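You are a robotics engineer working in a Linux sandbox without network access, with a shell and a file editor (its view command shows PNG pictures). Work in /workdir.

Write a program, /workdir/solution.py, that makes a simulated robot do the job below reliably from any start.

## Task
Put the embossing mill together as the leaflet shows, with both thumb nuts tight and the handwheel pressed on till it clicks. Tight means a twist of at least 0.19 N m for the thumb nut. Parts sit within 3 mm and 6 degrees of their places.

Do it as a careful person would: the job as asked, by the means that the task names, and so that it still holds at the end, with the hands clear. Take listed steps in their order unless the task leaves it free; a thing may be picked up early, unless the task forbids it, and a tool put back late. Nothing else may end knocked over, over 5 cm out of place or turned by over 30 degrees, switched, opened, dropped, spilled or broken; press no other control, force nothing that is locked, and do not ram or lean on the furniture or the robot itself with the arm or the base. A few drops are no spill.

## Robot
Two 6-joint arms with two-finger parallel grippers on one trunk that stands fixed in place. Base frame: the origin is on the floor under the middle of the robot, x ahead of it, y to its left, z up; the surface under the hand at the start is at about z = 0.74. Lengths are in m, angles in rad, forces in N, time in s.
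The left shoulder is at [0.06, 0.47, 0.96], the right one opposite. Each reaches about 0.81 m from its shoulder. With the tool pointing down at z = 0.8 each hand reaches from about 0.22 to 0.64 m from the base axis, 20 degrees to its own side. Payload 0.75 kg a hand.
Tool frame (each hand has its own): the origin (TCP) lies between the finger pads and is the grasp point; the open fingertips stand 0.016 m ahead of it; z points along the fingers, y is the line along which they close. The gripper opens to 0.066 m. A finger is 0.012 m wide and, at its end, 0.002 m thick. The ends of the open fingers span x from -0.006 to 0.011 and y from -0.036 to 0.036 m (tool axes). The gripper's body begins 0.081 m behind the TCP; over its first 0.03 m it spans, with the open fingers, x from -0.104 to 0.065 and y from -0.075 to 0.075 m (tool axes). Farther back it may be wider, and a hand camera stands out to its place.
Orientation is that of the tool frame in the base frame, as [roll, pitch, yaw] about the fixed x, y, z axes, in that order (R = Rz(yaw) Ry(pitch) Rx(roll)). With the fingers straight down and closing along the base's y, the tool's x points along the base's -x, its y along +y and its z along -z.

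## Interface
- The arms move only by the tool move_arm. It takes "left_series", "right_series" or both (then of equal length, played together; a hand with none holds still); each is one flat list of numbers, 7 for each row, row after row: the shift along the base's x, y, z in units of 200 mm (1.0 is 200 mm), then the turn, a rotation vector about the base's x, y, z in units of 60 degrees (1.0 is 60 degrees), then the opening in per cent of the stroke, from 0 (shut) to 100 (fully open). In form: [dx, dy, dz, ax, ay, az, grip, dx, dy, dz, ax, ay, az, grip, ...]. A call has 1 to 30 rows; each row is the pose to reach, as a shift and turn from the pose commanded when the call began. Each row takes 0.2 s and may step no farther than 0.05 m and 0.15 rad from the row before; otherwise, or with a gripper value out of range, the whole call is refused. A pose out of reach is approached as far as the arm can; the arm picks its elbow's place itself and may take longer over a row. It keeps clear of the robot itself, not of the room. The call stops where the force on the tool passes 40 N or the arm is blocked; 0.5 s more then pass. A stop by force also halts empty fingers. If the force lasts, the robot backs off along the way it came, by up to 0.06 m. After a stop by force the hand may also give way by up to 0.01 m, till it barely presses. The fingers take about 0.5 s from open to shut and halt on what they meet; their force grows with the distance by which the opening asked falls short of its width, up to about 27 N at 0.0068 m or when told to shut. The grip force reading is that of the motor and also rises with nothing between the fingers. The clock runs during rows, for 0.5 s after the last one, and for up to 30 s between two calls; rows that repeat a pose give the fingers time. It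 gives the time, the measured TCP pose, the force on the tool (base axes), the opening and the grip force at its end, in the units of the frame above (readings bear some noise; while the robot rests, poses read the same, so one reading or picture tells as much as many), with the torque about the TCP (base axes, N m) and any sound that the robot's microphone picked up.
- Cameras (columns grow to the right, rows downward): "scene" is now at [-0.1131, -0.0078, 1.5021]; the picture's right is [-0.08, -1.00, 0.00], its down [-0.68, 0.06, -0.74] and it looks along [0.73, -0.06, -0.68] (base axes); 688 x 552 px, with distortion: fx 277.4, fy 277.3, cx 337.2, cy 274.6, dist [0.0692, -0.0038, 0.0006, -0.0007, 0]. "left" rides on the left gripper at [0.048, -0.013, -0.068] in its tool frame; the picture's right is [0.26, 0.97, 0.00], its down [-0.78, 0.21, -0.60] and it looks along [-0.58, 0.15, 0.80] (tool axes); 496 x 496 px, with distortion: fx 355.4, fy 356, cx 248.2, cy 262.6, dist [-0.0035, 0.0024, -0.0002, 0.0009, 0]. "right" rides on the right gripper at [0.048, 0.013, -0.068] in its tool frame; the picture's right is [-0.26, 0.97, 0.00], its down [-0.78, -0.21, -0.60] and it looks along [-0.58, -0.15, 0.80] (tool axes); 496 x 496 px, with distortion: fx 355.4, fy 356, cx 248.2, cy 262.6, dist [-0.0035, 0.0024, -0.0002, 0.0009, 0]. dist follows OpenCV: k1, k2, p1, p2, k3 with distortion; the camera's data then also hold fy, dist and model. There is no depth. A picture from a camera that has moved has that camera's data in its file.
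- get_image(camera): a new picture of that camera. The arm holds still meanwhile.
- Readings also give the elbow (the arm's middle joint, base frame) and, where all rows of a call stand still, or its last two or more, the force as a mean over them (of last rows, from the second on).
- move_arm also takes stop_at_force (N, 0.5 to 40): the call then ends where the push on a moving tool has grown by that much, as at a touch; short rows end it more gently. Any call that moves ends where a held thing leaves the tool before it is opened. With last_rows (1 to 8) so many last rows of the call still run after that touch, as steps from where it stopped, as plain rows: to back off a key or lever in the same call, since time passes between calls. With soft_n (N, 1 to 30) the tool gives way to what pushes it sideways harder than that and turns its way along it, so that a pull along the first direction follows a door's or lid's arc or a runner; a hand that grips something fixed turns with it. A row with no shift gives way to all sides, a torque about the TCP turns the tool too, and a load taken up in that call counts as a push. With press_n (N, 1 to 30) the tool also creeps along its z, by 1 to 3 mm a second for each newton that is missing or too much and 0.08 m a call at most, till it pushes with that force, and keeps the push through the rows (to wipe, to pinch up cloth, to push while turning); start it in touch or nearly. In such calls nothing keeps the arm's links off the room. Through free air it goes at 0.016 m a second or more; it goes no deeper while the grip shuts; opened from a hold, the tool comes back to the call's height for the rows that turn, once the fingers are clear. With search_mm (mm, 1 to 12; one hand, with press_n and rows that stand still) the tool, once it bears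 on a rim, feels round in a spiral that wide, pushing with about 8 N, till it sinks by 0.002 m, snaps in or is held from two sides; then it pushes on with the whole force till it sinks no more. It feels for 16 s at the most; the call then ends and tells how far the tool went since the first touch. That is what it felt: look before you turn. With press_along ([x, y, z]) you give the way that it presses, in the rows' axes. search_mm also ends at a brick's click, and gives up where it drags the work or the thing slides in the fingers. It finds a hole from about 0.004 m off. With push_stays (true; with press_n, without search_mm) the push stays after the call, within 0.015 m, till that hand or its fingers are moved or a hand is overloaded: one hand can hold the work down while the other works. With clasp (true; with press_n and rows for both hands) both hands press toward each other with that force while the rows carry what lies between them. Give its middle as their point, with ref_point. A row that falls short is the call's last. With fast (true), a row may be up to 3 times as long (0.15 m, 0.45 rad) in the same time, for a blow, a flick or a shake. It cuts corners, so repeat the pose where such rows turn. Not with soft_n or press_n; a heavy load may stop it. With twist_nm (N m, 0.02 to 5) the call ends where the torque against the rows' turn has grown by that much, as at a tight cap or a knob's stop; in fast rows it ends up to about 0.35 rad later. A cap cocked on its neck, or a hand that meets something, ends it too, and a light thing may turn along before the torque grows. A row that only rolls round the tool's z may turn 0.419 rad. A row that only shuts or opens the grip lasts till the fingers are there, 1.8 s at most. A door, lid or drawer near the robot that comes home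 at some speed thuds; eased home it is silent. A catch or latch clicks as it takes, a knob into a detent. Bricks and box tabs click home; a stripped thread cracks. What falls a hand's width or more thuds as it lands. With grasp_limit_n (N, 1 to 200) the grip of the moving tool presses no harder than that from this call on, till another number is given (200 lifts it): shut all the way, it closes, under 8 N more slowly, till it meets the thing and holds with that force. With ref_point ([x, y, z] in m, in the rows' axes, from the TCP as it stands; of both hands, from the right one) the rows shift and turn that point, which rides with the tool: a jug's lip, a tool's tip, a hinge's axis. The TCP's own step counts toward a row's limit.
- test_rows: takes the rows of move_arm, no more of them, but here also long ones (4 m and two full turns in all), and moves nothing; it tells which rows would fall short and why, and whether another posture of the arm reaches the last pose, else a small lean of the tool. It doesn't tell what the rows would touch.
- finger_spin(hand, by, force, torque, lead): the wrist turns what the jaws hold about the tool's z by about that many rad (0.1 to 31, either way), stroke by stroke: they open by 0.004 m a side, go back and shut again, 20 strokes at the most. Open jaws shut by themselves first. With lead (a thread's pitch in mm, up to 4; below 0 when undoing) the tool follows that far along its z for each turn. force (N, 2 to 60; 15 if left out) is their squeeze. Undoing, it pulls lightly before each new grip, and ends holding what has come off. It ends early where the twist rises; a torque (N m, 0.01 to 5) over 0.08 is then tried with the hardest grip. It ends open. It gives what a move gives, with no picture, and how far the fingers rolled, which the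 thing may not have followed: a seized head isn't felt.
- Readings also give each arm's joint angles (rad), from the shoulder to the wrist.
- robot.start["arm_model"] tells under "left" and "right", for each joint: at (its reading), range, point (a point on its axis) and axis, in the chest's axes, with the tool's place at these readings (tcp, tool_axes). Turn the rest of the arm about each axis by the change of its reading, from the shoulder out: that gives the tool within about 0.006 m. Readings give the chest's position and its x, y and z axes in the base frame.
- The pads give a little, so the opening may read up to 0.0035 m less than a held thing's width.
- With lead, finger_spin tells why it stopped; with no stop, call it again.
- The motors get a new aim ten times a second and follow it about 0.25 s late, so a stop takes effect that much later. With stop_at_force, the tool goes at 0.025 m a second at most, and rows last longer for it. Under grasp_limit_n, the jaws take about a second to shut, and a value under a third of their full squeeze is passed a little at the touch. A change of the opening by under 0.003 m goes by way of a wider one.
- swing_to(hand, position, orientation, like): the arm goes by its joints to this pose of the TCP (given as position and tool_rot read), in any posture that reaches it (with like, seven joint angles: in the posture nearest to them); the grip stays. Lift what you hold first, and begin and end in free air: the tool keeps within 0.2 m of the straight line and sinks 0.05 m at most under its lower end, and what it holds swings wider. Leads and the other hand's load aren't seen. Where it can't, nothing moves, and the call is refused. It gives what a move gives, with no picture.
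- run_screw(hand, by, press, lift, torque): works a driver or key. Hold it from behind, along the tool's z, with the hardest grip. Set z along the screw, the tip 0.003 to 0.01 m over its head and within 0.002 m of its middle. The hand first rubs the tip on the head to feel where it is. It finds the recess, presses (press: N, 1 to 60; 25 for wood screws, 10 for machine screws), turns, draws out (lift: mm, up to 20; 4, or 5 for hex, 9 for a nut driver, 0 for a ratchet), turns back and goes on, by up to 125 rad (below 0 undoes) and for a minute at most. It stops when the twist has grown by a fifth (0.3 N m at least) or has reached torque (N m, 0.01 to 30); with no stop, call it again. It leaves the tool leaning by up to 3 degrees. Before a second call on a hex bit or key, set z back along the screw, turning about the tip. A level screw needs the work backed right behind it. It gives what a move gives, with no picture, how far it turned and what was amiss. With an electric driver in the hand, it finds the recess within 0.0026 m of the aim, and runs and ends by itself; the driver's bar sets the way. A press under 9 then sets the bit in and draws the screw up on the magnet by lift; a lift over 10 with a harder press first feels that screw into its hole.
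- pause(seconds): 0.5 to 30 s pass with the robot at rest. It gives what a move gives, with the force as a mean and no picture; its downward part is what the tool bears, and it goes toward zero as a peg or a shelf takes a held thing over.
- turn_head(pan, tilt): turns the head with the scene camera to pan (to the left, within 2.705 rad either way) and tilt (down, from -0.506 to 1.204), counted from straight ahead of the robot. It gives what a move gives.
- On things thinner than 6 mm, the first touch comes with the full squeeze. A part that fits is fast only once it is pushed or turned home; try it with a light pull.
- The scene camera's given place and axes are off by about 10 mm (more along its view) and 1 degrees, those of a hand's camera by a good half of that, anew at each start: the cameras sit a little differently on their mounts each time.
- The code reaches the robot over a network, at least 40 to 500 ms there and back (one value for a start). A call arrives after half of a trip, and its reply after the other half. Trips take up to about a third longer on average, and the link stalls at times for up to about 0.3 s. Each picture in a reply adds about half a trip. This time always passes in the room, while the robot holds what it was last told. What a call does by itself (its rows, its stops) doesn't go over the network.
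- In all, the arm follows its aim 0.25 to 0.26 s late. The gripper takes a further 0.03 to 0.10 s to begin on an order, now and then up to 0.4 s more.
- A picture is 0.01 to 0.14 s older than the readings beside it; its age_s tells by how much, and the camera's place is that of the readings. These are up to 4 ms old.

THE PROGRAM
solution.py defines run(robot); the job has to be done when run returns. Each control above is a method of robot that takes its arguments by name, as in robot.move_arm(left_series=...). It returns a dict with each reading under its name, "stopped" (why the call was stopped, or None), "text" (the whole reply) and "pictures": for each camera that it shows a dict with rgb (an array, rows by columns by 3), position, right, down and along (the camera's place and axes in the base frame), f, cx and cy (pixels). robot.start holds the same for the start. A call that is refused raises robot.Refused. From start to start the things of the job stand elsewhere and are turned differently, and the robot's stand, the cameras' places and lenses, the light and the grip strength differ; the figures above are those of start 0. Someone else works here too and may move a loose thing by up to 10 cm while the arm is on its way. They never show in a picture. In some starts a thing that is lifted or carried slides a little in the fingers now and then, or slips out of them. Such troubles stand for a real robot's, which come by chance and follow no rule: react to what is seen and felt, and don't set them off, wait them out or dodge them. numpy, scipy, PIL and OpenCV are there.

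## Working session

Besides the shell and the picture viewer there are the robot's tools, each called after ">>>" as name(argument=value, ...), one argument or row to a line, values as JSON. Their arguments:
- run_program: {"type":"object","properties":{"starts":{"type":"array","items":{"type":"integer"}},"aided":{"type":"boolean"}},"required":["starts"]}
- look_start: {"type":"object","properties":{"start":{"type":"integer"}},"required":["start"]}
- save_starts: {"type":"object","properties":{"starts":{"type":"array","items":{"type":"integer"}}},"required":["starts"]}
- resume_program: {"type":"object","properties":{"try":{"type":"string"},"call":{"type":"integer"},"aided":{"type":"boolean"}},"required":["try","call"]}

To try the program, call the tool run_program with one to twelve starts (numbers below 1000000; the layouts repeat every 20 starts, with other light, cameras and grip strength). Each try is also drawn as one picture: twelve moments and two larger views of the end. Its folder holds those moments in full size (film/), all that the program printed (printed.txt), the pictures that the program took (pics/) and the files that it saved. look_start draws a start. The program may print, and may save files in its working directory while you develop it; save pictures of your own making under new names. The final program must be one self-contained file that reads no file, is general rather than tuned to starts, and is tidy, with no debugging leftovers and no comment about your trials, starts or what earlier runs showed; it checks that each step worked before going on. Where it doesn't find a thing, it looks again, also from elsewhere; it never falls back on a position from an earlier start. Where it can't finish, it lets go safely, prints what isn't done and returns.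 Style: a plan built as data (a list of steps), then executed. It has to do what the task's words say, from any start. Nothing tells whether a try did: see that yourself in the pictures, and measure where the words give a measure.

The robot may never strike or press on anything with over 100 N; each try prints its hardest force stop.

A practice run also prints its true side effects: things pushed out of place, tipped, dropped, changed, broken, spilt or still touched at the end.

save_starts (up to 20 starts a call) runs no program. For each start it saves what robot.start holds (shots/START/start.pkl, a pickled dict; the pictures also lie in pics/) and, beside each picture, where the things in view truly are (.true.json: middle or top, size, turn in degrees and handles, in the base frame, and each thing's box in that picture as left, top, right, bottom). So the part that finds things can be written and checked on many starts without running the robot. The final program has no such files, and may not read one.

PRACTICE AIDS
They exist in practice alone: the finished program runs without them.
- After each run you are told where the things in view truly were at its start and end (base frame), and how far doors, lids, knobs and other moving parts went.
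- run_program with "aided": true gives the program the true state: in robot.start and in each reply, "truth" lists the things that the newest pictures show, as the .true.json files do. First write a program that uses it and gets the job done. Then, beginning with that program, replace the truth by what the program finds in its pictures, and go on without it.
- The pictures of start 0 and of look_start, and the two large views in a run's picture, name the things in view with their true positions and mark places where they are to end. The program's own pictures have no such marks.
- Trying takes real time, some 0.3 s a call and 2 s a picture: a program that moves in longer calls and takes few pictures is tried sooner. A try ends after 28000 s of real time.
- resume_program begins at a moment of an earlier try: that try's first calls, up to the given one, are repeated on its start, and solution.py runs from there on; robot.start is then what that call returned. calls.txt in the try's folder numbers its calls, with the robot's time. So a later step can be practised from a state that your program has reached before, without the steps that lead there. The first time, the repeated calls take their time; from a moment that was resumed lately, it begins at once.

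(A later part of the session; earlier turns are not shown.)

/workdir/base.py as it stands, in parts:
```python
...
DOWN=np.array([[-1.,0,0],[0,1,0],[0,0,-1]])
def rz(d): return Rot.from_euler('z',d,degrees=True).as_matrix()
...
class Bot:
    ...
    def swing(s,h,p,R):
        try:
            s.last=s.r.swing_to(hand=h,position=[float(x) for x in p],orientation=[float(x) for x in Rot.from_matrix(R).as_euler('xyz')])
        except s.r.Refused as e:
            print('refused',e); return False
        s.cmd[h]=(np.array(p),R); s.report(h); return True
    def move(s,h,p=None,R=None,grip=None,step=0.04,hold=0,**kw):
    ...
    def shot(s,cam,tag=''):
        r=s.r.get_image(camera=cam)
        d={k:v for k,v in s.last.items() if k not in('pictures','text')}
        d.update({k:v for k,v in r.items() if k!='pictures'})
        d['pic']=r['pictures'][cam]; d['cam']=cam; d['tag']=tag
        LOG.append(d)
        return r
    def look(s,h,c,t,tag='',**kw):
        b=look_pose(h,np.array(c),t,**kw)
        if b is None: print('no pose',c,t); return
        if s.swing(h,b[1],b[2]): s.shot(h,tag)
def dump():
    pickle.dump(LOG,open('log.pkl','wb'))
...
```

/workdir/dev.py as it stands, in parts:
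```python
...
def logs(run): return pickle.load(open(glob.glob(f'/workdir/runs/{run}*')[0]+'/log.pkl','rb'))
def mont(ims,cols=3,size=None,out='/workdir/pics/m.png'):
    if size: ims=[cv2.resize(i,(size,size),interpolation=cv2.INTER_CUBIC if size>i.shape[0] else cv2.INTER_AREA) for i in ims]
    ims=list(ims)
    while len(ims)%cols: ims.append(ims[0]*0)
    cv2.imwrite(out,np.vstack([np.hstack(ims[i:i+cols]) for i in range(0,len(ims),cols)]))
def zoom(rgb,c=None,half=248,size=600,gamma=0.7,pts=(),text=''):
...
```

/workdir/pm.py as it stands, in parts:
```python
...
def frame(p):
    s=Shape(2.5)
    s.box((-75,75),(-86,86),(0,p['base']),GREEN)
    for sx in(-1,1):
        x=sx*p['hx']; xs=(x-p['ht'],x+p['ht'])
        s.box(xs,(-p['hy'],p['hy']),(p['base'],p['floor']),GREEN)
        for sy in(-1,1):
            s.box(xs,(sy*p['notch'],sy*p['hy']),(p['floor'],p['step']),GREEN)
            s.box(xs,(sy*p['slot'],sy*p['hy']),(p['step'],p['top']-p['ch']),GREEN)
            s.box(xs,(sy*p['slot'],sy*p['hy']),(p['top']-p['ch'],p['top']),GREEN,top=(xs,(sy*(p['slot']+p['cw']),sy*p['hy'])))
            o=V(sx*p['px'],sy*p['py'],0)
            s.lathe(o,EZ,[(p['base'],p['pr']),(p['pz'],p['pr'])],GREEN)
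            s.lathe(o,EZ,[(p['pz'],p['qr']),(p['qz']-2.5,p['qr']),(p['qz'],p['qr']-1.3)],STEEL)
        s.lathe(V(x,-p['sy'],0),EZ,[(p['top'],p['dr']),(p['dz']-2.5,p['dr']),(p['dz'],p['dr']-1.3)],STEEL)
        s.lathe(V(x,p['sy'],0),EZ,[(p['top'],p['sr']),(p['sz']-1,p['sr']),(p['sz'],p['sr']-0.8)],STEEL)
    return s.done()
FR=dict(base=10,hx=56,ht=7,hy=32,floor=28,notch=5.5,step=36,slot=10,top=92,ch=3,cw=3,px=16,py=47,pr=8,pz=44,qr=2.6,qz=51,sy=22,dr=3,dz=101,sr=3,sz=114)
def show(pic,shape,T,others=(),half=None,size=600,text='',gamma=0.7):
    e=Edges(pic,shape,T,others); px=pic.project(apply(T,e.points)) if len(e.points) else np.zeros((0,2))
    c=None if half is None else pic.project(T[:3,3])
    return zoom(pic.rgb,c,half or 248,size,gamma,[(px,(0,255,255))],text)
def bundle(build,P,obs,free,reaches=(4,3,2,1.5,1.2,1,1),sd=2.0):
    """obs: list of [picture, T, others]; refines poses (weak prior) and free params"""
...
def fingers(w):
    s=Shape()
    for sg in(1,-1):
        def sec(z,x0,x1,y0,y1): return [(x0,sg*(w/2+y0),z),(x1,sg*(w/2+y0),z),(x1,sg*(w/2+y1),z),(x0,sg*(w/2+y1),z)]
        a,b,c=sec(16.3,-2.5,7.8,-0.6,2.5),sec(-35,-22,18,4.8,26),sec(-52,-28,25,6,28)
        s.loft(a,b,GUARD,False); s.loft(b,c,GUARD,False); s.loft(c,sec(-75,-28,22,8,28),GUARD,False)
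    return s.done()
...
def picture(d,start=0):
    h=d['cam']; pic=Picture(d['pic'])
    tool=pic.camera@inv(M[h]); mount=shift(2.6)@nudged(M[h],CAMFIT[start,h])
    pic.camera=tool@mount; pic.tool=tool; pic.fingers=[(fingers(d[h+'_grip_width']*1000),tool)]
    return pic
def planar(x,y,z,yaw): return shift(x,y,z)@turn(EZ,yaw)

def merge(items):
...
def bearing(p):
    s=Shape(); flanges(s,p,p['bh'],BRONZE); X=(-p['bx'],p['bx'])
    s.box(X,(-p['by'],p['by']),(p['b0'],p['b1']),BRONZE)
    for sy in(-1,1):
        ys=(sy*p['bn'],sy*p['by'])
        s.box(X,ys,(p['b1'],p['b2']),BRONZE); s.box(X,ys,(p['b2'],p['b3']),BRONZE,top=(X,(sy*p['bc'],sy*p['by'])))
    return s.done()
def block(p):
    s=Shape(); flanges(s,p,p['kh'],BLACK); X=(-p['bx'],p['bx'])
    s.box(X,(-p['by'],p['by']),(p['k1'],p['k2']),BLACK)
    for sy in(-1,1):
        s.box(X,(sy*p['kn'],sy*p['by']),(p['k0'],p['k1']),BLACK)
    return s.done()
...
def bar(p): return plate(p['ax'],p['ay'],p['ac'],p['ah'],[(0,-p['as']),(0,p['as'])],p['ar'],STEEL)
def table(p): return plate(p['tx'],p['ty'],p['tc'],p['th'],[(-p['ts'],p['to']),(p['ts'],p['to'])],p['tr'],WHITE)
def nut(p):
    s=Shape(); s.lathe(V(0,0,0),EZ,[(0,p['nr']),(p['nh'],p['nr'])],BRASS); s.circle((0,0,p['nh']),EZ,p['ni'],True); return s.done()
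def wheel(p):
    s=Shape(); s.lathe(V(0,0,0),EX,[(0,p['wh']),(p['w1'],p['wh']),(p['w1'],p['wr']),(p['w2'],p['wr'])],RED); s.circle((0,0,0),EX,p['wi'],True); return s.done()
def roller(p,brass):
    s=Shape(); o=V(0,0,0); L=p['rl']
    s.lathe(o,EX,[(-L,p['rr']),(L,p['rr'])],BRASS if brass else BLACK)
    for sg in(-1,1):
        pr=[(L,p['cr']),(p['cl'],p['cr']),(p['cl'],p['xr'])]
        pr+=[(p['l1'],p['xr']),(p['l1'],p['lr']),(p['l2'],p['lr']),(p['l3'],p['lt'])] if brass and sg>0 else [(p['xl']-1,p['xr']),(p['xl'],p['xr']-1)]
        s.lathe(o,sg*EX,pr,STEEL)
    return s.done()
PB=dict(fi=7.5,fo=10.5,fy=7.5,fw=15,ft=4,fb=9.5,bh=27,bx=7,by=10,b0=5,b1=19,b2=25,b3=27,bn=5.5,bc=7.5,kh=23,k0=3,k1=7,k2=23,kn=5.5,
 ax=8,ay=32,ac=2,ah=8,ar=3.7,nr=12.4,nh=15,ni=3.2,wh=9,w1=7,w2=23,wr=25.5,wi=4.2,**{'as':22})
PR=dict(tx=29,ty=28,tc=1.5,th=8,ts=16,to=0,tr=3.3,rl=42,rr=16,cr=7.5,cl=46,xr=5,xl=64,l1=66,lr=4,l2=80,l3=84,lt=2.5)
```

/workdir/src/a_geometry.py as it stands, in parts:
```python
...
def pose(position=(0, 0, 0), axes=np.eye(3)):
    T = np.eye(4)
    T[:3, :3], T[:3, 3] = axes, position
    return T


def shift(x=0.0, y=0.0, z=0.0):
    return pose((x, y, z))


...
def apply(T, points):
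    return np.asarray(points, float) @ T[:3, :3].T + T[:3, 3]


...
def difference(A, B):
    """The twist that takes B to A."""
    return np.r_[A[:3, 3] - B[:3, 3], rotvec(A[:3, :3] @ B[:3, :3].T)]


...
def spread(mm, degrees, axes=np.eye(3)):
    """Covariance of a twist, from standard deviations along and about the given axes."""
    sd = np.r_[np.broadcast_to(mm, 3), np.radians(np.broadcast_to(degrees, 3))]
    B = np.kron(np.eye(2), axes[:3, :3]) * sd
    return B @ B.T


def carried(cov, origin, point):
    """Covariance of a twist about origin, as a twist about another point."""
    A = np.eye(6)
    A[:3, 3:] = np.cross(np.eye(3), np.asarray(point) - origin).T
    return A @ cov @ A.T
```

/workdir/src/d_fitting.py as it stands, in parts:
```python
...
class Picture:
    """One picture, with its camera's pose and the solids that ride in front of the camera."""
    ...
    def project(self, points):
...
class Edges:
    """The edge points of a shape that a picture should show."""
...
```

View /workdir/pics/m.png

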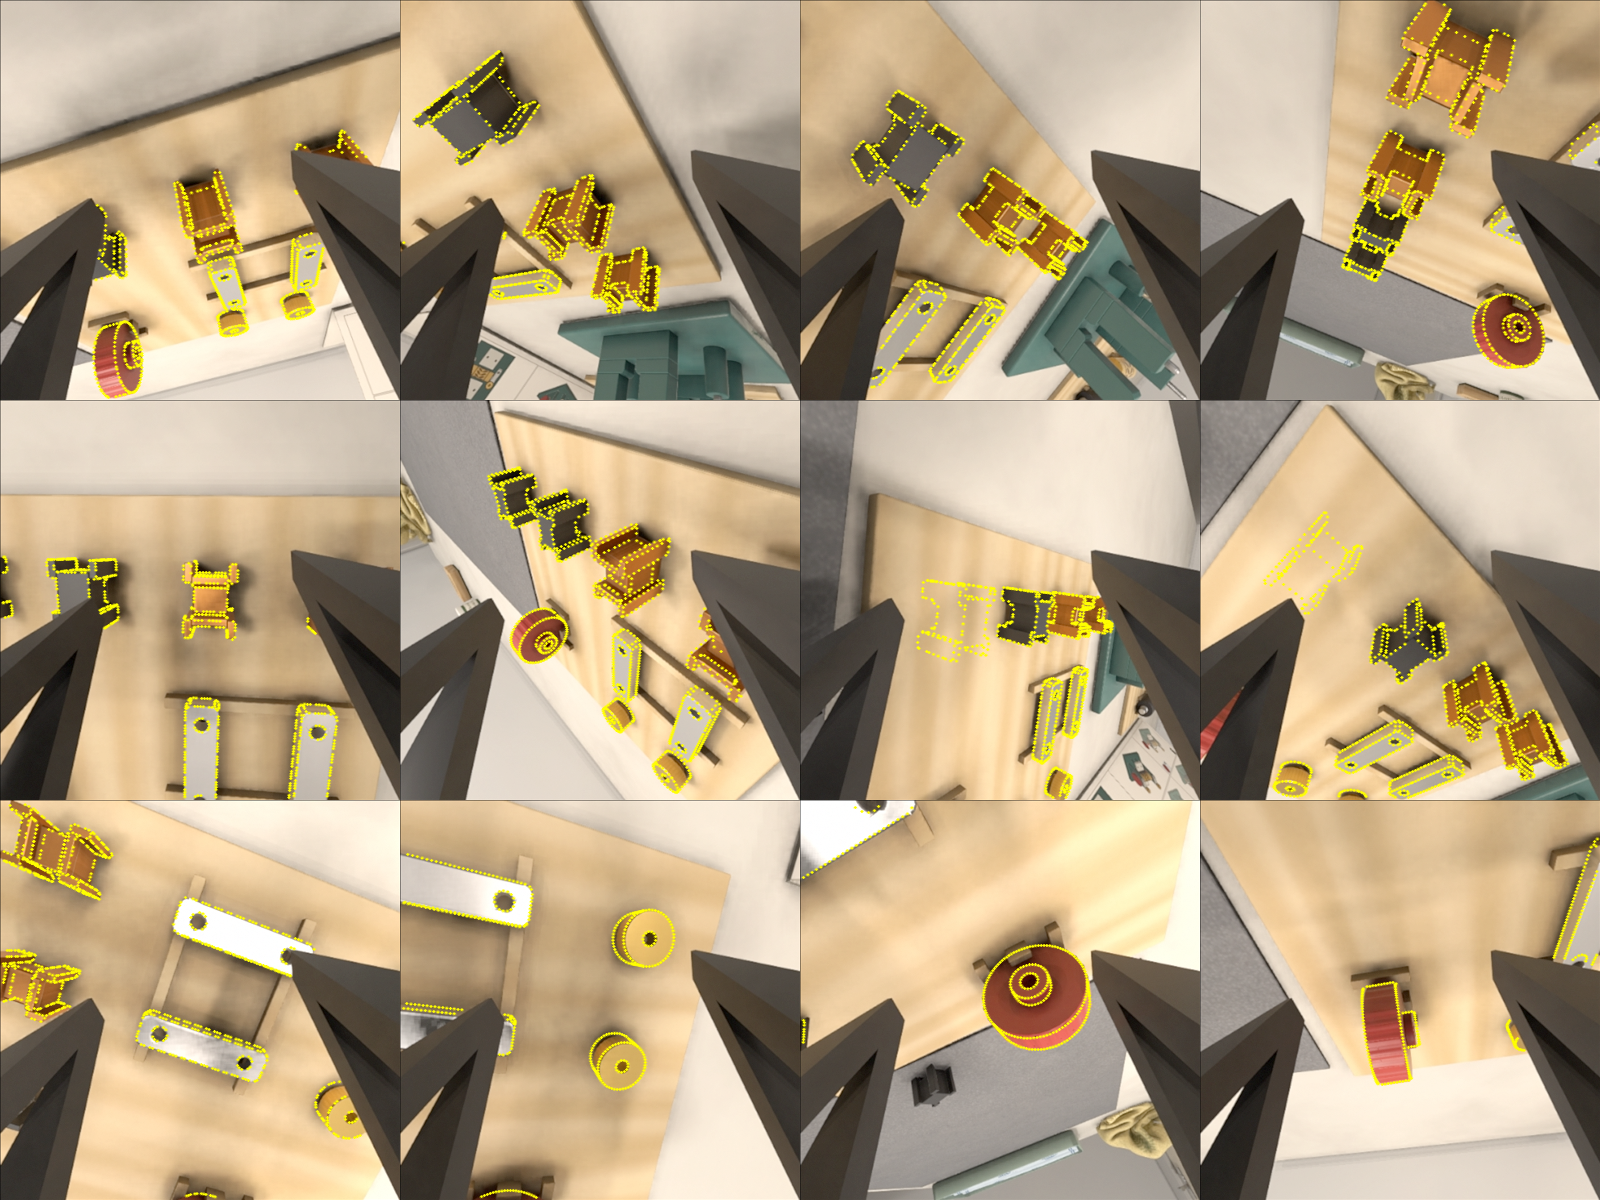

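```bash
cd /workdir; cat > t.py <<'EOF'
from pm import *
L=logs('005')
def board(p):
    b,k,a,n=bearing(p),block(p),bar(p),nut(p)
    return merge([(b,planar(-85,85,8,-90)),(b,planar(-85,p['y1'],8,-90)),(k,planar(-85,p['y2'],8,-90)),(k,planar(-85,-87,8,-90)),
      (a,planar(0,80,14,-90)),(a,planar(0,25,14,-90)),(n,planar(p['nx'],p['n1'],8,0)),(n,planar(p['nx'],p['n2'],8,0)),(wheel(p),planar(p['wx'],p['wy'],p['wz'],-90))])
P=dict(PB,y1=28,y2=-30,nx=85,n1=78,n2=16,wx=39,wy=-59.5,wz=34)
Ts=pickle.load(open('bb.pkl','rb'))
obs=[[picture(L[i]),Ts[i],[]] for i in range(13)]
P=bundle(board,P,obs,list(P),reaches=(3,2,1.5,1.2,1,1))
s=board(P); b=bearing(P); k=block(P)
mont([show(obs[i][0],sh,obs[i][1]@planar(-85,y,8,-90),size=480,half=h,gamma=g) for i,sh,y,h,g in ((3,b,85,110,.8),(0,b,28,90,.8),(1,b,28,80,.8),(1,k,-30,110,.45),(2,k,-30,90,.45),(4,k,-30,100,.45))],3)
EOF
python3 t.py; cp pics/m.png pics/m1.png
cat > t2.py <<'EOF'
from pm import *
L=logs('005')
def board(p):
    t=table(p)
    return merge([(t,planar(-75,55,14,-90)),(t,planar(-75,-55,14,-90)),(roller(p,1),planar(22,p['yb'],24,-90)),(roller(p,0),planar(92,p['yr'],24,-90))])
P=dict(PR,yb=0,yr=0)
T0=shift(584,171,740); s=board(P); obs=[]
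for i in range(13,19):
    pic=picture(L[i]); t=time.time()
    cov=carried(spread(5,2.5),pic.tool[:3,3],T0[:3,3])
    f=fit(pic,s,T0,cov,keep=8); obs.append([pic,f.pose,[]])
    print(i,round(f.score,2),f.count,round(time.time()-t,2),difference(f.pose,T0)*np.r_[1,1,1,[57.3]*3])
P=bundle(board,P,obs,list(P),reaches=(6,4,4,3,2,1.5,1.2,1,1))
s=board(P)
mont([show(o[0],s,o[1],size=500) for o in obs],3)
L=logs('004')[3:9]+[logs('006')[i] for i in(12,38,39)]
F=dict(FR,base=10.8,hx=55.7,ht=6.9,floor=32,step=38.7,slot=10.5,top=94,dz=102.8,pz=42,qz=51,py=48)
obs=[[picture(d),T,[]] for d,T in zip(L,pickle.load(open('fr.pkl','rb')))]
F=bundle(frame,F,obs,[k for k in FR],sd=3,reaches=(6,4,3,2,1.5,1.2,1,1))
s=frame(F)
mont([show(o[0],s,o[1],size=500) for o in obs[:6]],3,out='pics/m2.png')
EOF
python3 t2.py
```

```text
score [0.72 0.71 0.71 0.69 0.74 0.68 0.51 0.57 0.66 0.58 0.63 0.72 0.59]
{'fi': 7.33, 'fo': 10.23, 'fy': 7.63, 'fw': 14.91, 'ft': 3.11, 'fb': 8.95, 'bh': 27.06, 'bx': 7.19, 'by': 9.98, 'b0': 5.11, 'b1': 19.29, 'b2': 25.2, 'b3': 27.06, 'bn': 5.29, 'bc': 6.99, 'kh': 23.14, 'k0': 4.29, 'k1': 5.56, 'k2': 23.22, 'kn': 5.29, 'ax': 7.88, 'ay': 31.98, 'ac': 2.04, 'ah': 7.97, 'ar': 3.22, 'nr': 12.28, 'nh': 14.87, 'ni': 3.18, 'wh': 9.52, 'w1': 5.31, 'w2': 21.53, 'wr': 25.81, 'wi': 4.17, 'as': 21.99, 'y1': 28.03, 'y2': -30.02, 'nx': 85.06, 'n1': 77.9, 'n2': 15.81, 'wx': 38.92, 'wy': -60.05, 'wz': 34.38} sd [0.05 0.04 0.06 0.04 0.36 0.3  0.14 0.08 0.08 0.41 1.02 0.19 0.18 0.07 0.11 0.17 0.4  0.44 0.17 0.5  0.04 0.1  0.2  0.1  0.1  0.1  0.21 0.13 0.2  0.16 0.18 0.1  0.2
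 0.14 0.09 0.12 0.27 0.23 0.17 0.24 0.22 0.28]
13 0.71 521 0.5 [-3.08 -1.75 -5.04  1.63 -0.78 -1.66]
14 0.62 970 0.55 [-4.11 -9.44 -2.89  1.37 -0.37 -2.42]
15 0.64 794 0.58 [-0.24 -0.32 -2.94  2.   -0.59 -1.74]
16 0.61 574 0.53 [ 2.1  -2.13 -1.    1.32 -1.08 -2.04]
17 0.65 762 0.64 [-4.28 -0.37 -5.86  2.09 -0.11 -1.79]
18 0.59 925 0.55 [ 5.01 -3.1   4.13  1.53 -1.25 -1.58]
score [0.78 0.65 0.7  0.65 0.68 0.64]
{'tx': 29.06, 'ty': 28.12, 'tc': 1.63, 'th': 7.84, 'ts': 16.95, 'to': -0.06, 'tr': 2.98, 'rl': 42.23, 'rr': 15.93, 'cr': 6.58, 'cl': 45.22, 'xr': 5.01, 'xl': 63.86, 'l1': 66.62, 'lr': 3.97, 'l2': 80.79, 'l3': 83.65, 'lt': 2.6, 'yb': 0.06, 'yr': -0.09} sd [0.07 0.06 0.27 0.17 0.14 0.14 0.09 0.09 0.04 0.19 0.22 0.06 0.16 0.84 0.12 0.63 0.46 0.52 0.15 0.22]
score [0.47 0.56 0.61 0.59 0.59 0.57 0.52 0.54 0.52]
{'base': 11.14, 'hx': 55.59, 'ht': 6.97, 'hy': 32.15, 'floor': 32.91, 'notch': 5.48, 'step': 42.27, 'slot': 10.55, 'top': 94.49, 'ch': 3.27, 'cw': 1.95, 'px': 16.64, 'py': 49.26, 'pr': 7.88, 'pz': 42.43, 'qr': 2.56, 'qz': 50.75, 'sy': 22.27, 'dr': 2.88, 'dz': 103.43, 'sr': 2.89, 'sz': 112.37} sd [0.4  0.07 0.04 0.12 0.53 0.18 0.62 0.08 0.4  0.43 0.21 0.1  0.14 0.09 0.55 0.13 0.51 0.08 0.08 0.43 0.07 0.43]
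```

View /workdir/pics/m1.png

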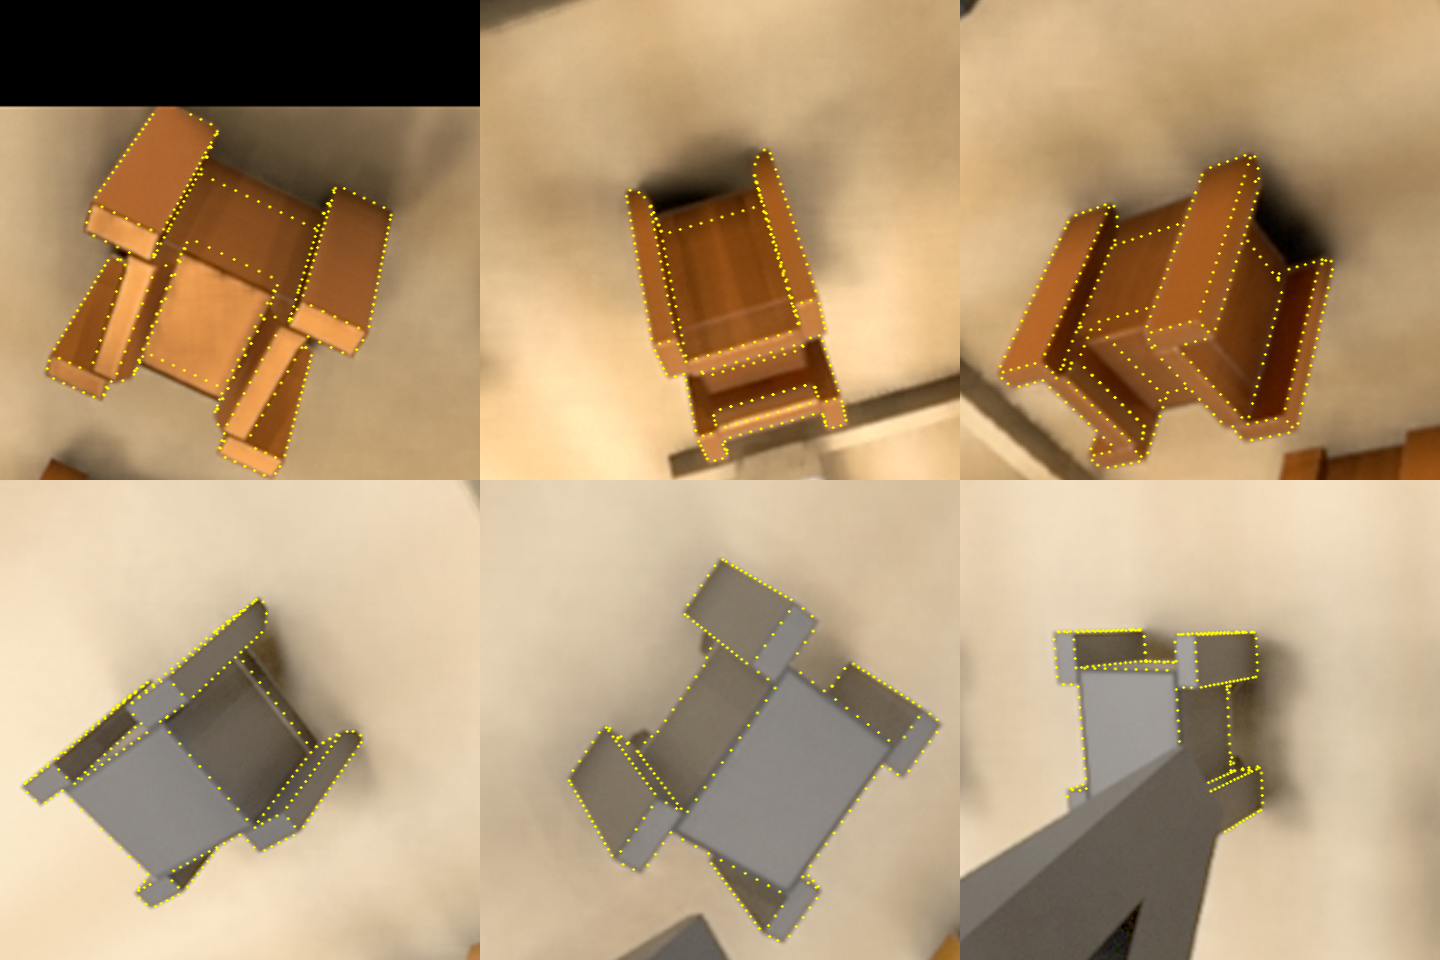

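View /workdir/pics/m.png

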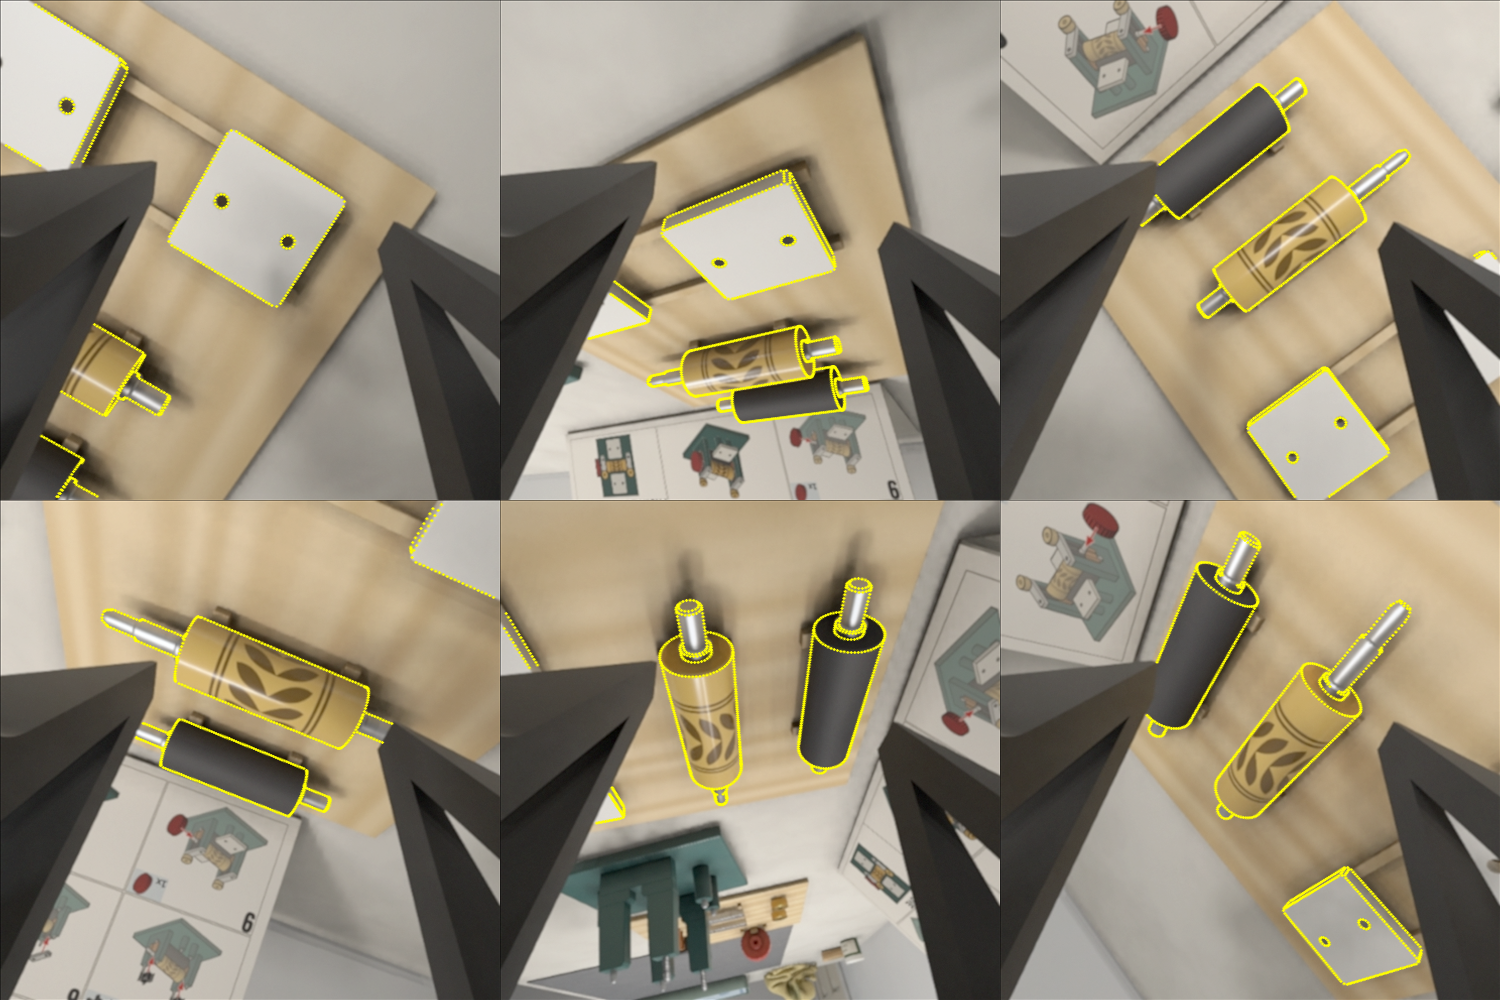

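View /workdir/pics/m2.png

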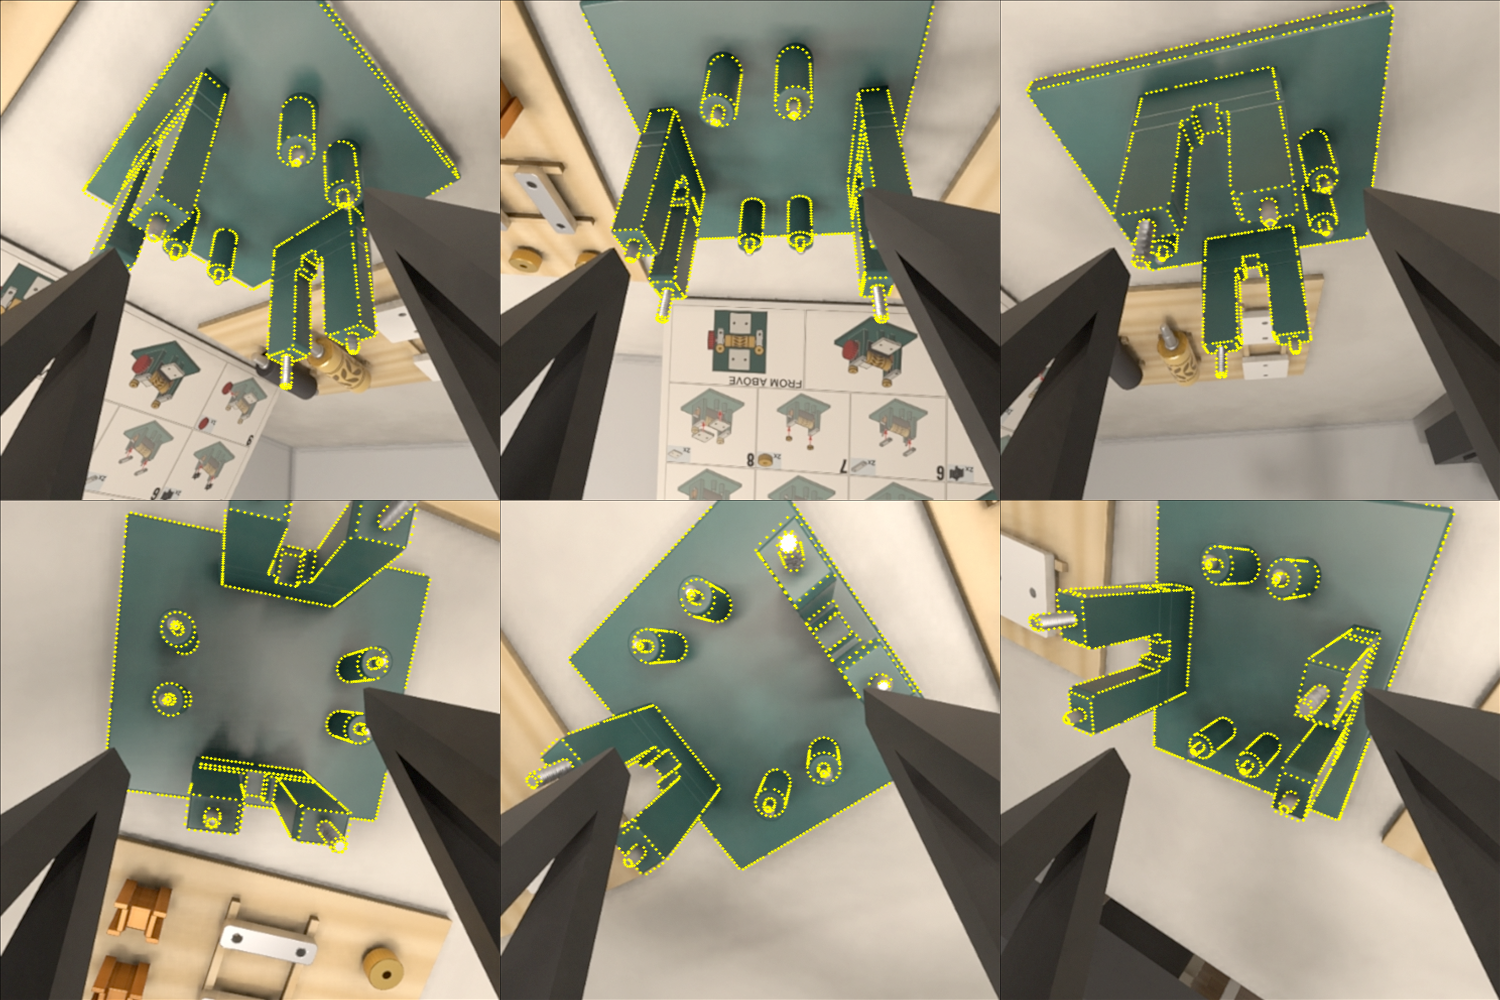

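```bash
cd /workdir; sed -i "s/s.box((-75,75),(-86,86),(0,p\['base'\]),GREEN)/s.box((-p['bx'],p['bx']),(-p['by'],p['by']),(0,p['base']),GREEN)/; s/^FR=dict(/FR=dict(bx=75,by=86,/" pm.py
cat > t.py <<'EOF'
from pm import *
L=logs('005')
def board(p):
    b,k,a,n=bearing(p),block(p),bar(p),nut(p)
    return merge([(b,planar(-85,85,8,-90)),(b,planar(-85,p['y1'],8,-90)),(k,planar(-85,p['y2'],8,-90)),(k,planar(-85,-87,8,-90)),
      (a,planar(0,80,14,-90)),(a,planar(0,25,14,-90)),(n,planar(p['nx'],p['n1'],8,0)),(n,planar(p['nx'],p['n2'],8,0)),(wheel(p),planar(p['wx'],p['wy'],p['wz'],-90))])
P=dict(PB,y1=28,y2=-30,nx=85,n1=78,n2=16,wx=39,wy=-60,wz=34,b0=2.5,b1=17,b2=24,bx=7,k0=2.5,k1=5.5,w1=5.5,w2=21.5,ar=3.3)
Ts=pickle.load(open('bb.pkl','rb'))
obs=[[picture(L[i]),Ts[i],[]] for i in range(13)]
P=bundle(board,P,obs,list(P),reaches=(4,3,2,2,1.5,1.2,1,1))
s=board(P); b=bearing(P); k=block(P)
ims=[show(obs[i][0],sh,obs[i][1]@planar(-85,y,8,-90)@shift(0,0,0),size=400,half=h,gamma=g) for i,sh,y,h,g in ((3,b,85,110,.8),(1,b,28,80,.8),(1,k,-30,110,.45))]
L=logs('004')[3:9]+[logs('006')[i] for i in(12,38,39)]
F=dict(FR,bx=74.5,by=85.5,base=11.5,hx=55,ht=7,floor=32,step=42,slot=10.4,top=94,dz=103,pz=43,qz=51,py=50,px=17,sz=113,cw=2)
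obs=[[picture(d),T,[]] for d,T in zip(L,pickle.load(open('fr.pkl','rb')))]
F=bundle(frame,F,obs,[k for k in FR if k!='sy'],sd=3,reaches=(6,4,3,3,2,2,1.5,1.2,1,1))
s=frame(F)
for i,pt,h in ((1,(0,-50,30),80),(2,(55,0,40),70),(2,(55,22,105),50),(5,(0,50,30),70),(2,(75,-86,5),50),(1,(55,22,105),40)):
    pic,T,_=obs[i]; c=pic.project(apply(T,pt)); e=Edges(pic,s,T)
    ims.append(zoom(pic.rgb,c,h,400,0.6,[(pic.project(apply(T,e.points))[::2],(0,255,255))]))
mont(ims,3)
EOF
python3 t.py
```

```text
score [0.71 0.71 0.72 0.7  0.73 0.68 0.54 0.58 0.66 0.65 0.66 0.75 0.6 ]
{'fi': 7.33, 'fo': 10.23, 'fy': 7.63, 'fw': 14.91, 'ft': 3.06, 'fb': 8.89, 'bh': 27.09, 'bx': 7.28, 'by': 9.87, 'b0': 0.54, 'b1': 17.02, 'b2': 25.06, 'b3': 27.12, 'bn': 5.3, 'bc': 6.98, 'kh': 23.17, 'k0': 1.88, 'k1': 5.5, 'k2': 23.19, 'kn': 5.35, 'ax': 7.87, 'ay': 31.96, 'ac': 2.02, 'ah': 8.02, 'ar': 3.21, 'nr': 11.97, 'nh': 15.01, 'ni': 3.2, 'wh': 9.56, 'w1': 5.13, 'w2': 21.39, 'wr': 25.86, 'wi': 4.03, 'as': 22.01, 'y1': 28.04, 'y2': -29.97, 'nx': 85.21, 'n1': 77.89, 'n2': 15.77, 'wx': 38.88, 'wy': -60.1, 'wz': 34.55} sd [0.05 0.04 0.06 0.04 0.36 0.31 0.15 0.08 0.08 0.28 0.64 0.21 0.18 0.08 0.11 0.17 0.4  0.42 0.17 0.28 0.04 0.1  0.21 0.1  0.1  0.08 0.21 0.11 0.17 0.16 0.18 0.1  0.22
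 0.15 0.09 0.12 0.26 0.22 0.17 0.25 0.22 0.28]
score [0.56 0.64 0.65 0.65 0.69 0.64 0.61 0.63 0.6 ]
{'bx': 74.19, 'by': 84.86, 'base': 10.65, 'hx': 55.0, 'ht': 6.91, 'hy': 31.94, 'floor': 31.99, 'notch': 5.42, 'step': 42.0, 'slot': 10.45, 'top': 93.05, 'ch': 3.15, 'cw': 1.84, 'px': 17.01, 'py': 49.87, 'pr': 8.22, 'pz': 44.45, 'qr': 2.97, 'qz': 50.86, 'sy': 22.0, 'dr': 2.87, 'dz': 101.82, 'sr': 2.89, 'sz': 110.5} sd [0.24 0.27 0.46 0.17 0.05 0.15 0.55 0.17 0.55 0.08 0.47 0.55 0.21 0.08 0.16 0.08 0.45 0.06 0.46 0.07 0.49 0.06 0.53]
```

View /workdir/pics/m.png

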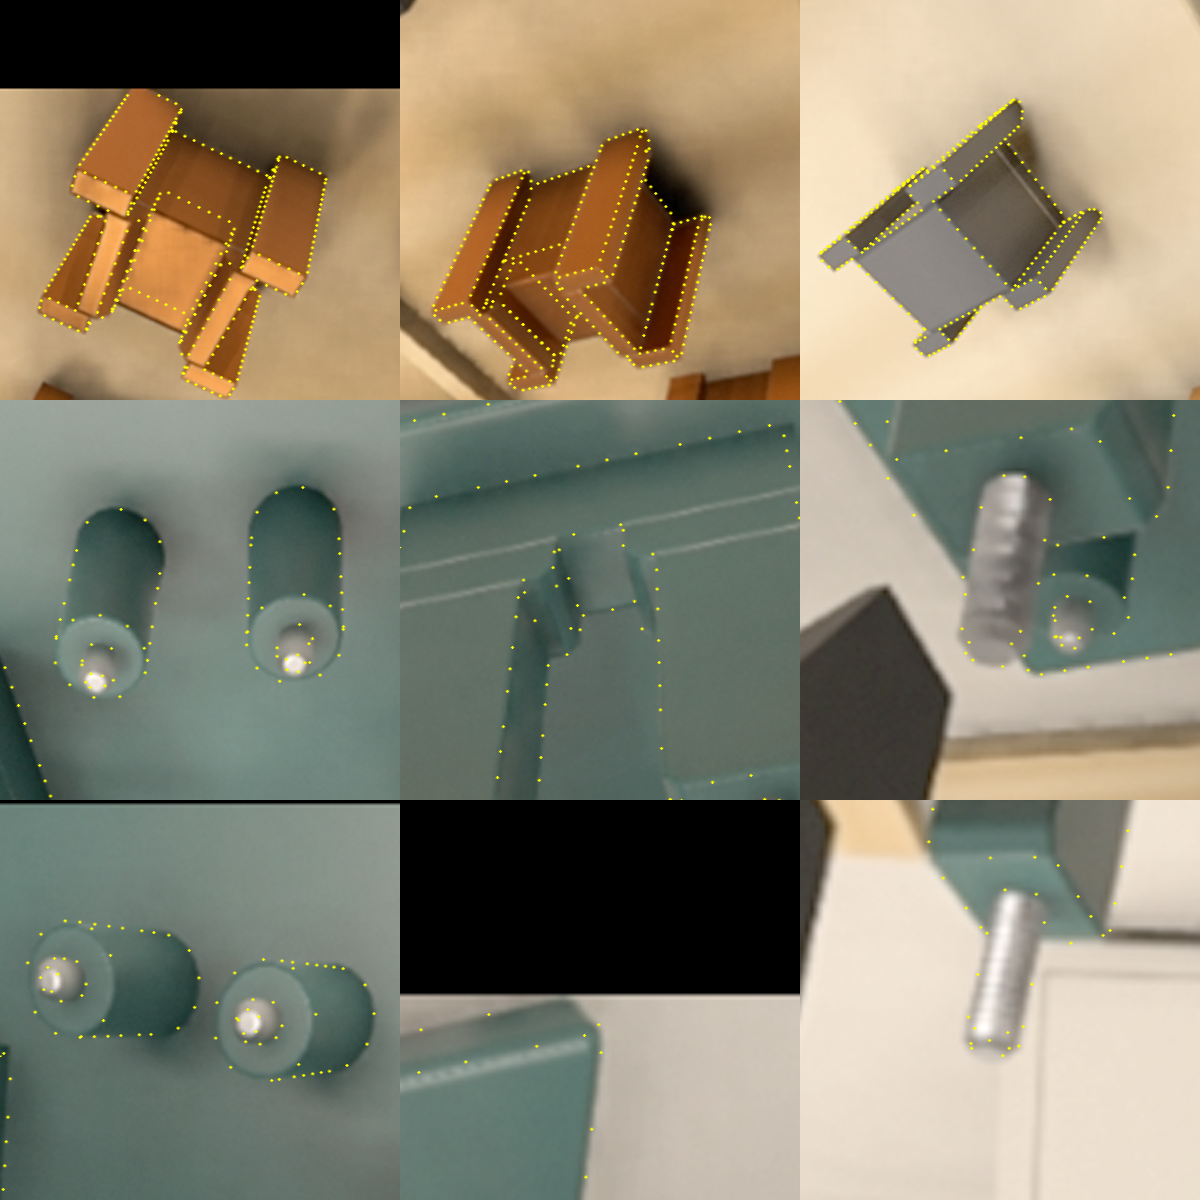

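```bash
cd /workdir; cat > ex1.py <<'EOF'
def run(robot):
    b=Bot(robot)
    b.swing('left',[0.36,0.35,1.0],DOWN)
    b.swing('right',[0.36,-0.08,0.95],DOWN)
    b.move('right',grip=40)
    b.look('left',[0.36,0.14,1.0],[0.36,-0.08,1.0],'r0')
    for a in (90,170):
        b.swing('right',[0.36,-0.08,0.95],rz(a)@DOWN); b.shot('left','r%d'%a)
    b.swing('right',[0.36,-0.3,0.98],DOWN)
    b.look('left',[0.40,0.10,0.95],[0.2,0.0,0.76],'plat')
    b.look('left',[0.30,0.22,0.95],[0.2,0.0,0.76],'plat')
    b.swing('left',[0.36,0.35,1.0],DOWN)
    b.shot('scene')
    dump()
EOF
cat base.py ex1.py > solution.py
```

```text
(no output)
```

>>> run_program(
  starts=[0],
)

```text
start 0: the program ran to its end; ended at 25 s after 16 calls; force stops 0; side effects: none; picture: runs/011_start0/film.png
truly, at the start (base frame, m): mill frame middle [0.528, -0.072, 0.797], turned -82.0 degrees; rubber roller middle [0.676, 0.172, 0.764], turned -180.0 degrees; brass roller middle [0.606, 0.161, 0.764], turned -180.0 degrees; bronze bearing middle [0.495, -0.225, 0.762], turned -90.0 degrees; pressure block middle [0.495, -0.34, 0.76], turned -90.0 degrees; clamp bar middle [0.58, -0.23, 0.758], turned -90.0 degrees; feed table middle [0.509, 0.226, 0.758], turned -90.0 degrees; bronze bearing middle [0.495, -0.282, 0.762], turned -90.0 degrees; pressure block middle [0.495, -0.397, 0.76], turned -90.0 degrees; clamp bar middle [0.58, -0.285, 0.758], turned -90.0 degrees; feed table middle [0.509, 0.116, 0.758], turned -90.0 degrees; thumb nut middle [0.665, -0.232, 0.755], turned 90.0 degrees; thumb nut middle [0.665, -0.294, 0.755], turned 90.0 degrees; handwheel middle [0.619, -0.381, 0.774], turned 0.0 degrees; bearing board middle [0.58, -0.31, 0.749],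 turned -90.0 degrees; roller board middle [0.584, 0.171, 0.747], turned -90.0 degrees
truly, at the end (base frame, m): mill frame middle [0.528, -0.072, 0.797], turned -82.0 degrees; rubber roller middle [0.676, 0.172, 0.764], turned -180.0 degrees; brass roller middle [0.606, 0.161, 0.764], turned -180.0 degrees; bronze bearing middle [0.495, -0.225, 0.762], turned -90.0 degrees; pressure block middle [0.495, -0.34, 0.76], turned -90.0 degrees; clamp bar middle [0.58, -0.23, 0.758], turned -90.0 degrees; feed table middle [0.509, 0.226, 0.758], turned -90.0 degrees; bronze bearing middle [0.495, -0.282, 0.762], turned -90.0 degrees; pressure block middle [0.495, -0.397, 0.76], turned -90.0 degrees; clamp bar middle [0.58, -0.285, 0.758], turned -90.0 degrees; feed table middle [0.509, 0.116, 0.758], turned -90.0 degrees; thumb nut middle [0.665, -0.232, 0.755], turned 90.0 degrees; thumb nut middle [0.665, -0.294, 0.755], turned 90.0 degrees; handwheel middle [0.619, -0.381, 0.774], turned 0.0 degrees; bearing board middle [0.58, -0.31, 0.749], turned -90.0 degrees; roller board middle [0.584, 0.171, 0.747], turned -90.0 degrees
left cmd [0.36 0.35 1.  ] err mm [ 0.3 -0.4 -6.8] deg [0.7 1.3 0.2] F [4.3, -1.7, 0.9] w 0.066  []
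right cmd [ 0.36 -0.08  0.95] err mm [-4.6 -2.6 -7.9] deg [-1.1  1.   0.4] F [-3.7, -4.5, -0.3] w 0.0663  []
right cmd [ 0.36 -0.08  0.95] err mm [-3.  -2.3 -8. ] deg [-1.   0.8 -0. ] F [-4.4, -4.8, -0.9] w 0.0258  []
left cmd [0.3492 0.0565 1.0016] err mm [ 1.2  0.6 -3.2] deg [0.6 0.6 0.2] F [0.9, -1.5, 2.7] w 0.066  []
right cmd [ 0.36 -0.08  0.95] err mm [-1.8 -2.  -7.6] deg [-0.9  0.7 -0.1] F [-3.6, -4.8, -1.0] w 0.0258  []
right cmd [ 0.36 -0.08  0.95] err mm [-1.5 -1.9 -7.7] deg [-0.9  0.7 -0.3] F [-0.7, -1.5, 0.1] w 0.0258  []
right cmd [ 0.36 -0.3   0.98] err mm [-0.3  0.6 -8. ] deg [-0.7  1.3  0.3] F [4.6, 2.5, 1.0] w 0.0258  []
left cmd [0.3394 0.0646 0.9035] err mm [-2.5  1.6 -7.6] deg [1.  0.3 0. ] F [-4.6, 4.8, -0.7] w 0.066  []
left cmd [0.2776 0.1526 0.9047] err mm [ -2.1   1.5 -10.7] deg [ 1.3  1.  -0.5] F [4.5, -3.6, -0.2] w 0.066  []
left cmd [0.36 0.35 1.  ] err mm [ 0.1 -1.5 -7. ] deg [ 0.4  1.  -0.3] F [4.2, -2.1, 0.2] w 0.066  []
```

```bash
cd /workdir; cat > t.py <<'EOF'
from pm import *
L=logs('011'); ims=[]
for d in L[:3]:
    pic=picture(d); T=pose(np.array(d['right_position'])*1000,Rotation.from_euler('xyz',d['right_tool_rot']).as_matrix())
    f=fingers(d['right_grip_width']*1000)
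    pts=np.concatenate([[a+(b-a)*t for t in np.linspace(0,1,12)] for c in f.corners for a,b in zip(c[:4],c[4:])])
    g=np.array([(x,0,z) for x in range(-100,81,20) for z in range(-140,21,20)]) if len(ims)!=1 else np.array([(0,x,z) for x in range(-80,81,20) for z in range(-140,21,20)])
    ims.append(zoom(pic.rgb,None,248,496,0.5,[(pic.project(apply(T,pts)),(0,255,255)),(pic.project(apply(T,g)),(0,0,255))]))
for d in L[3:5]:
    pic=picture(d)
    ims.append(zoom(pic.rgb,None,248,496,0.6,[(pic.project(np.array([(x,y,z) for x in (150,200,250) for y in range(-300,300,10)])),c) for z,c in((740,(0,255,255)),(833,(0,0,255)))]))
pic=Picture(L[5]['pic']); ims.append(zoom(pic.rgb,(340,300),250,496,0.6,[(pic.project(np.array([(x,y,z) for x in (150,200,250) for y in range(-300,300,10)])),c) for z,c in((740,(0,255,255)),(833,(0,0,255)))]))
mont(ims,3)
EOF
python3 t.py
```

```text
(no output)
```

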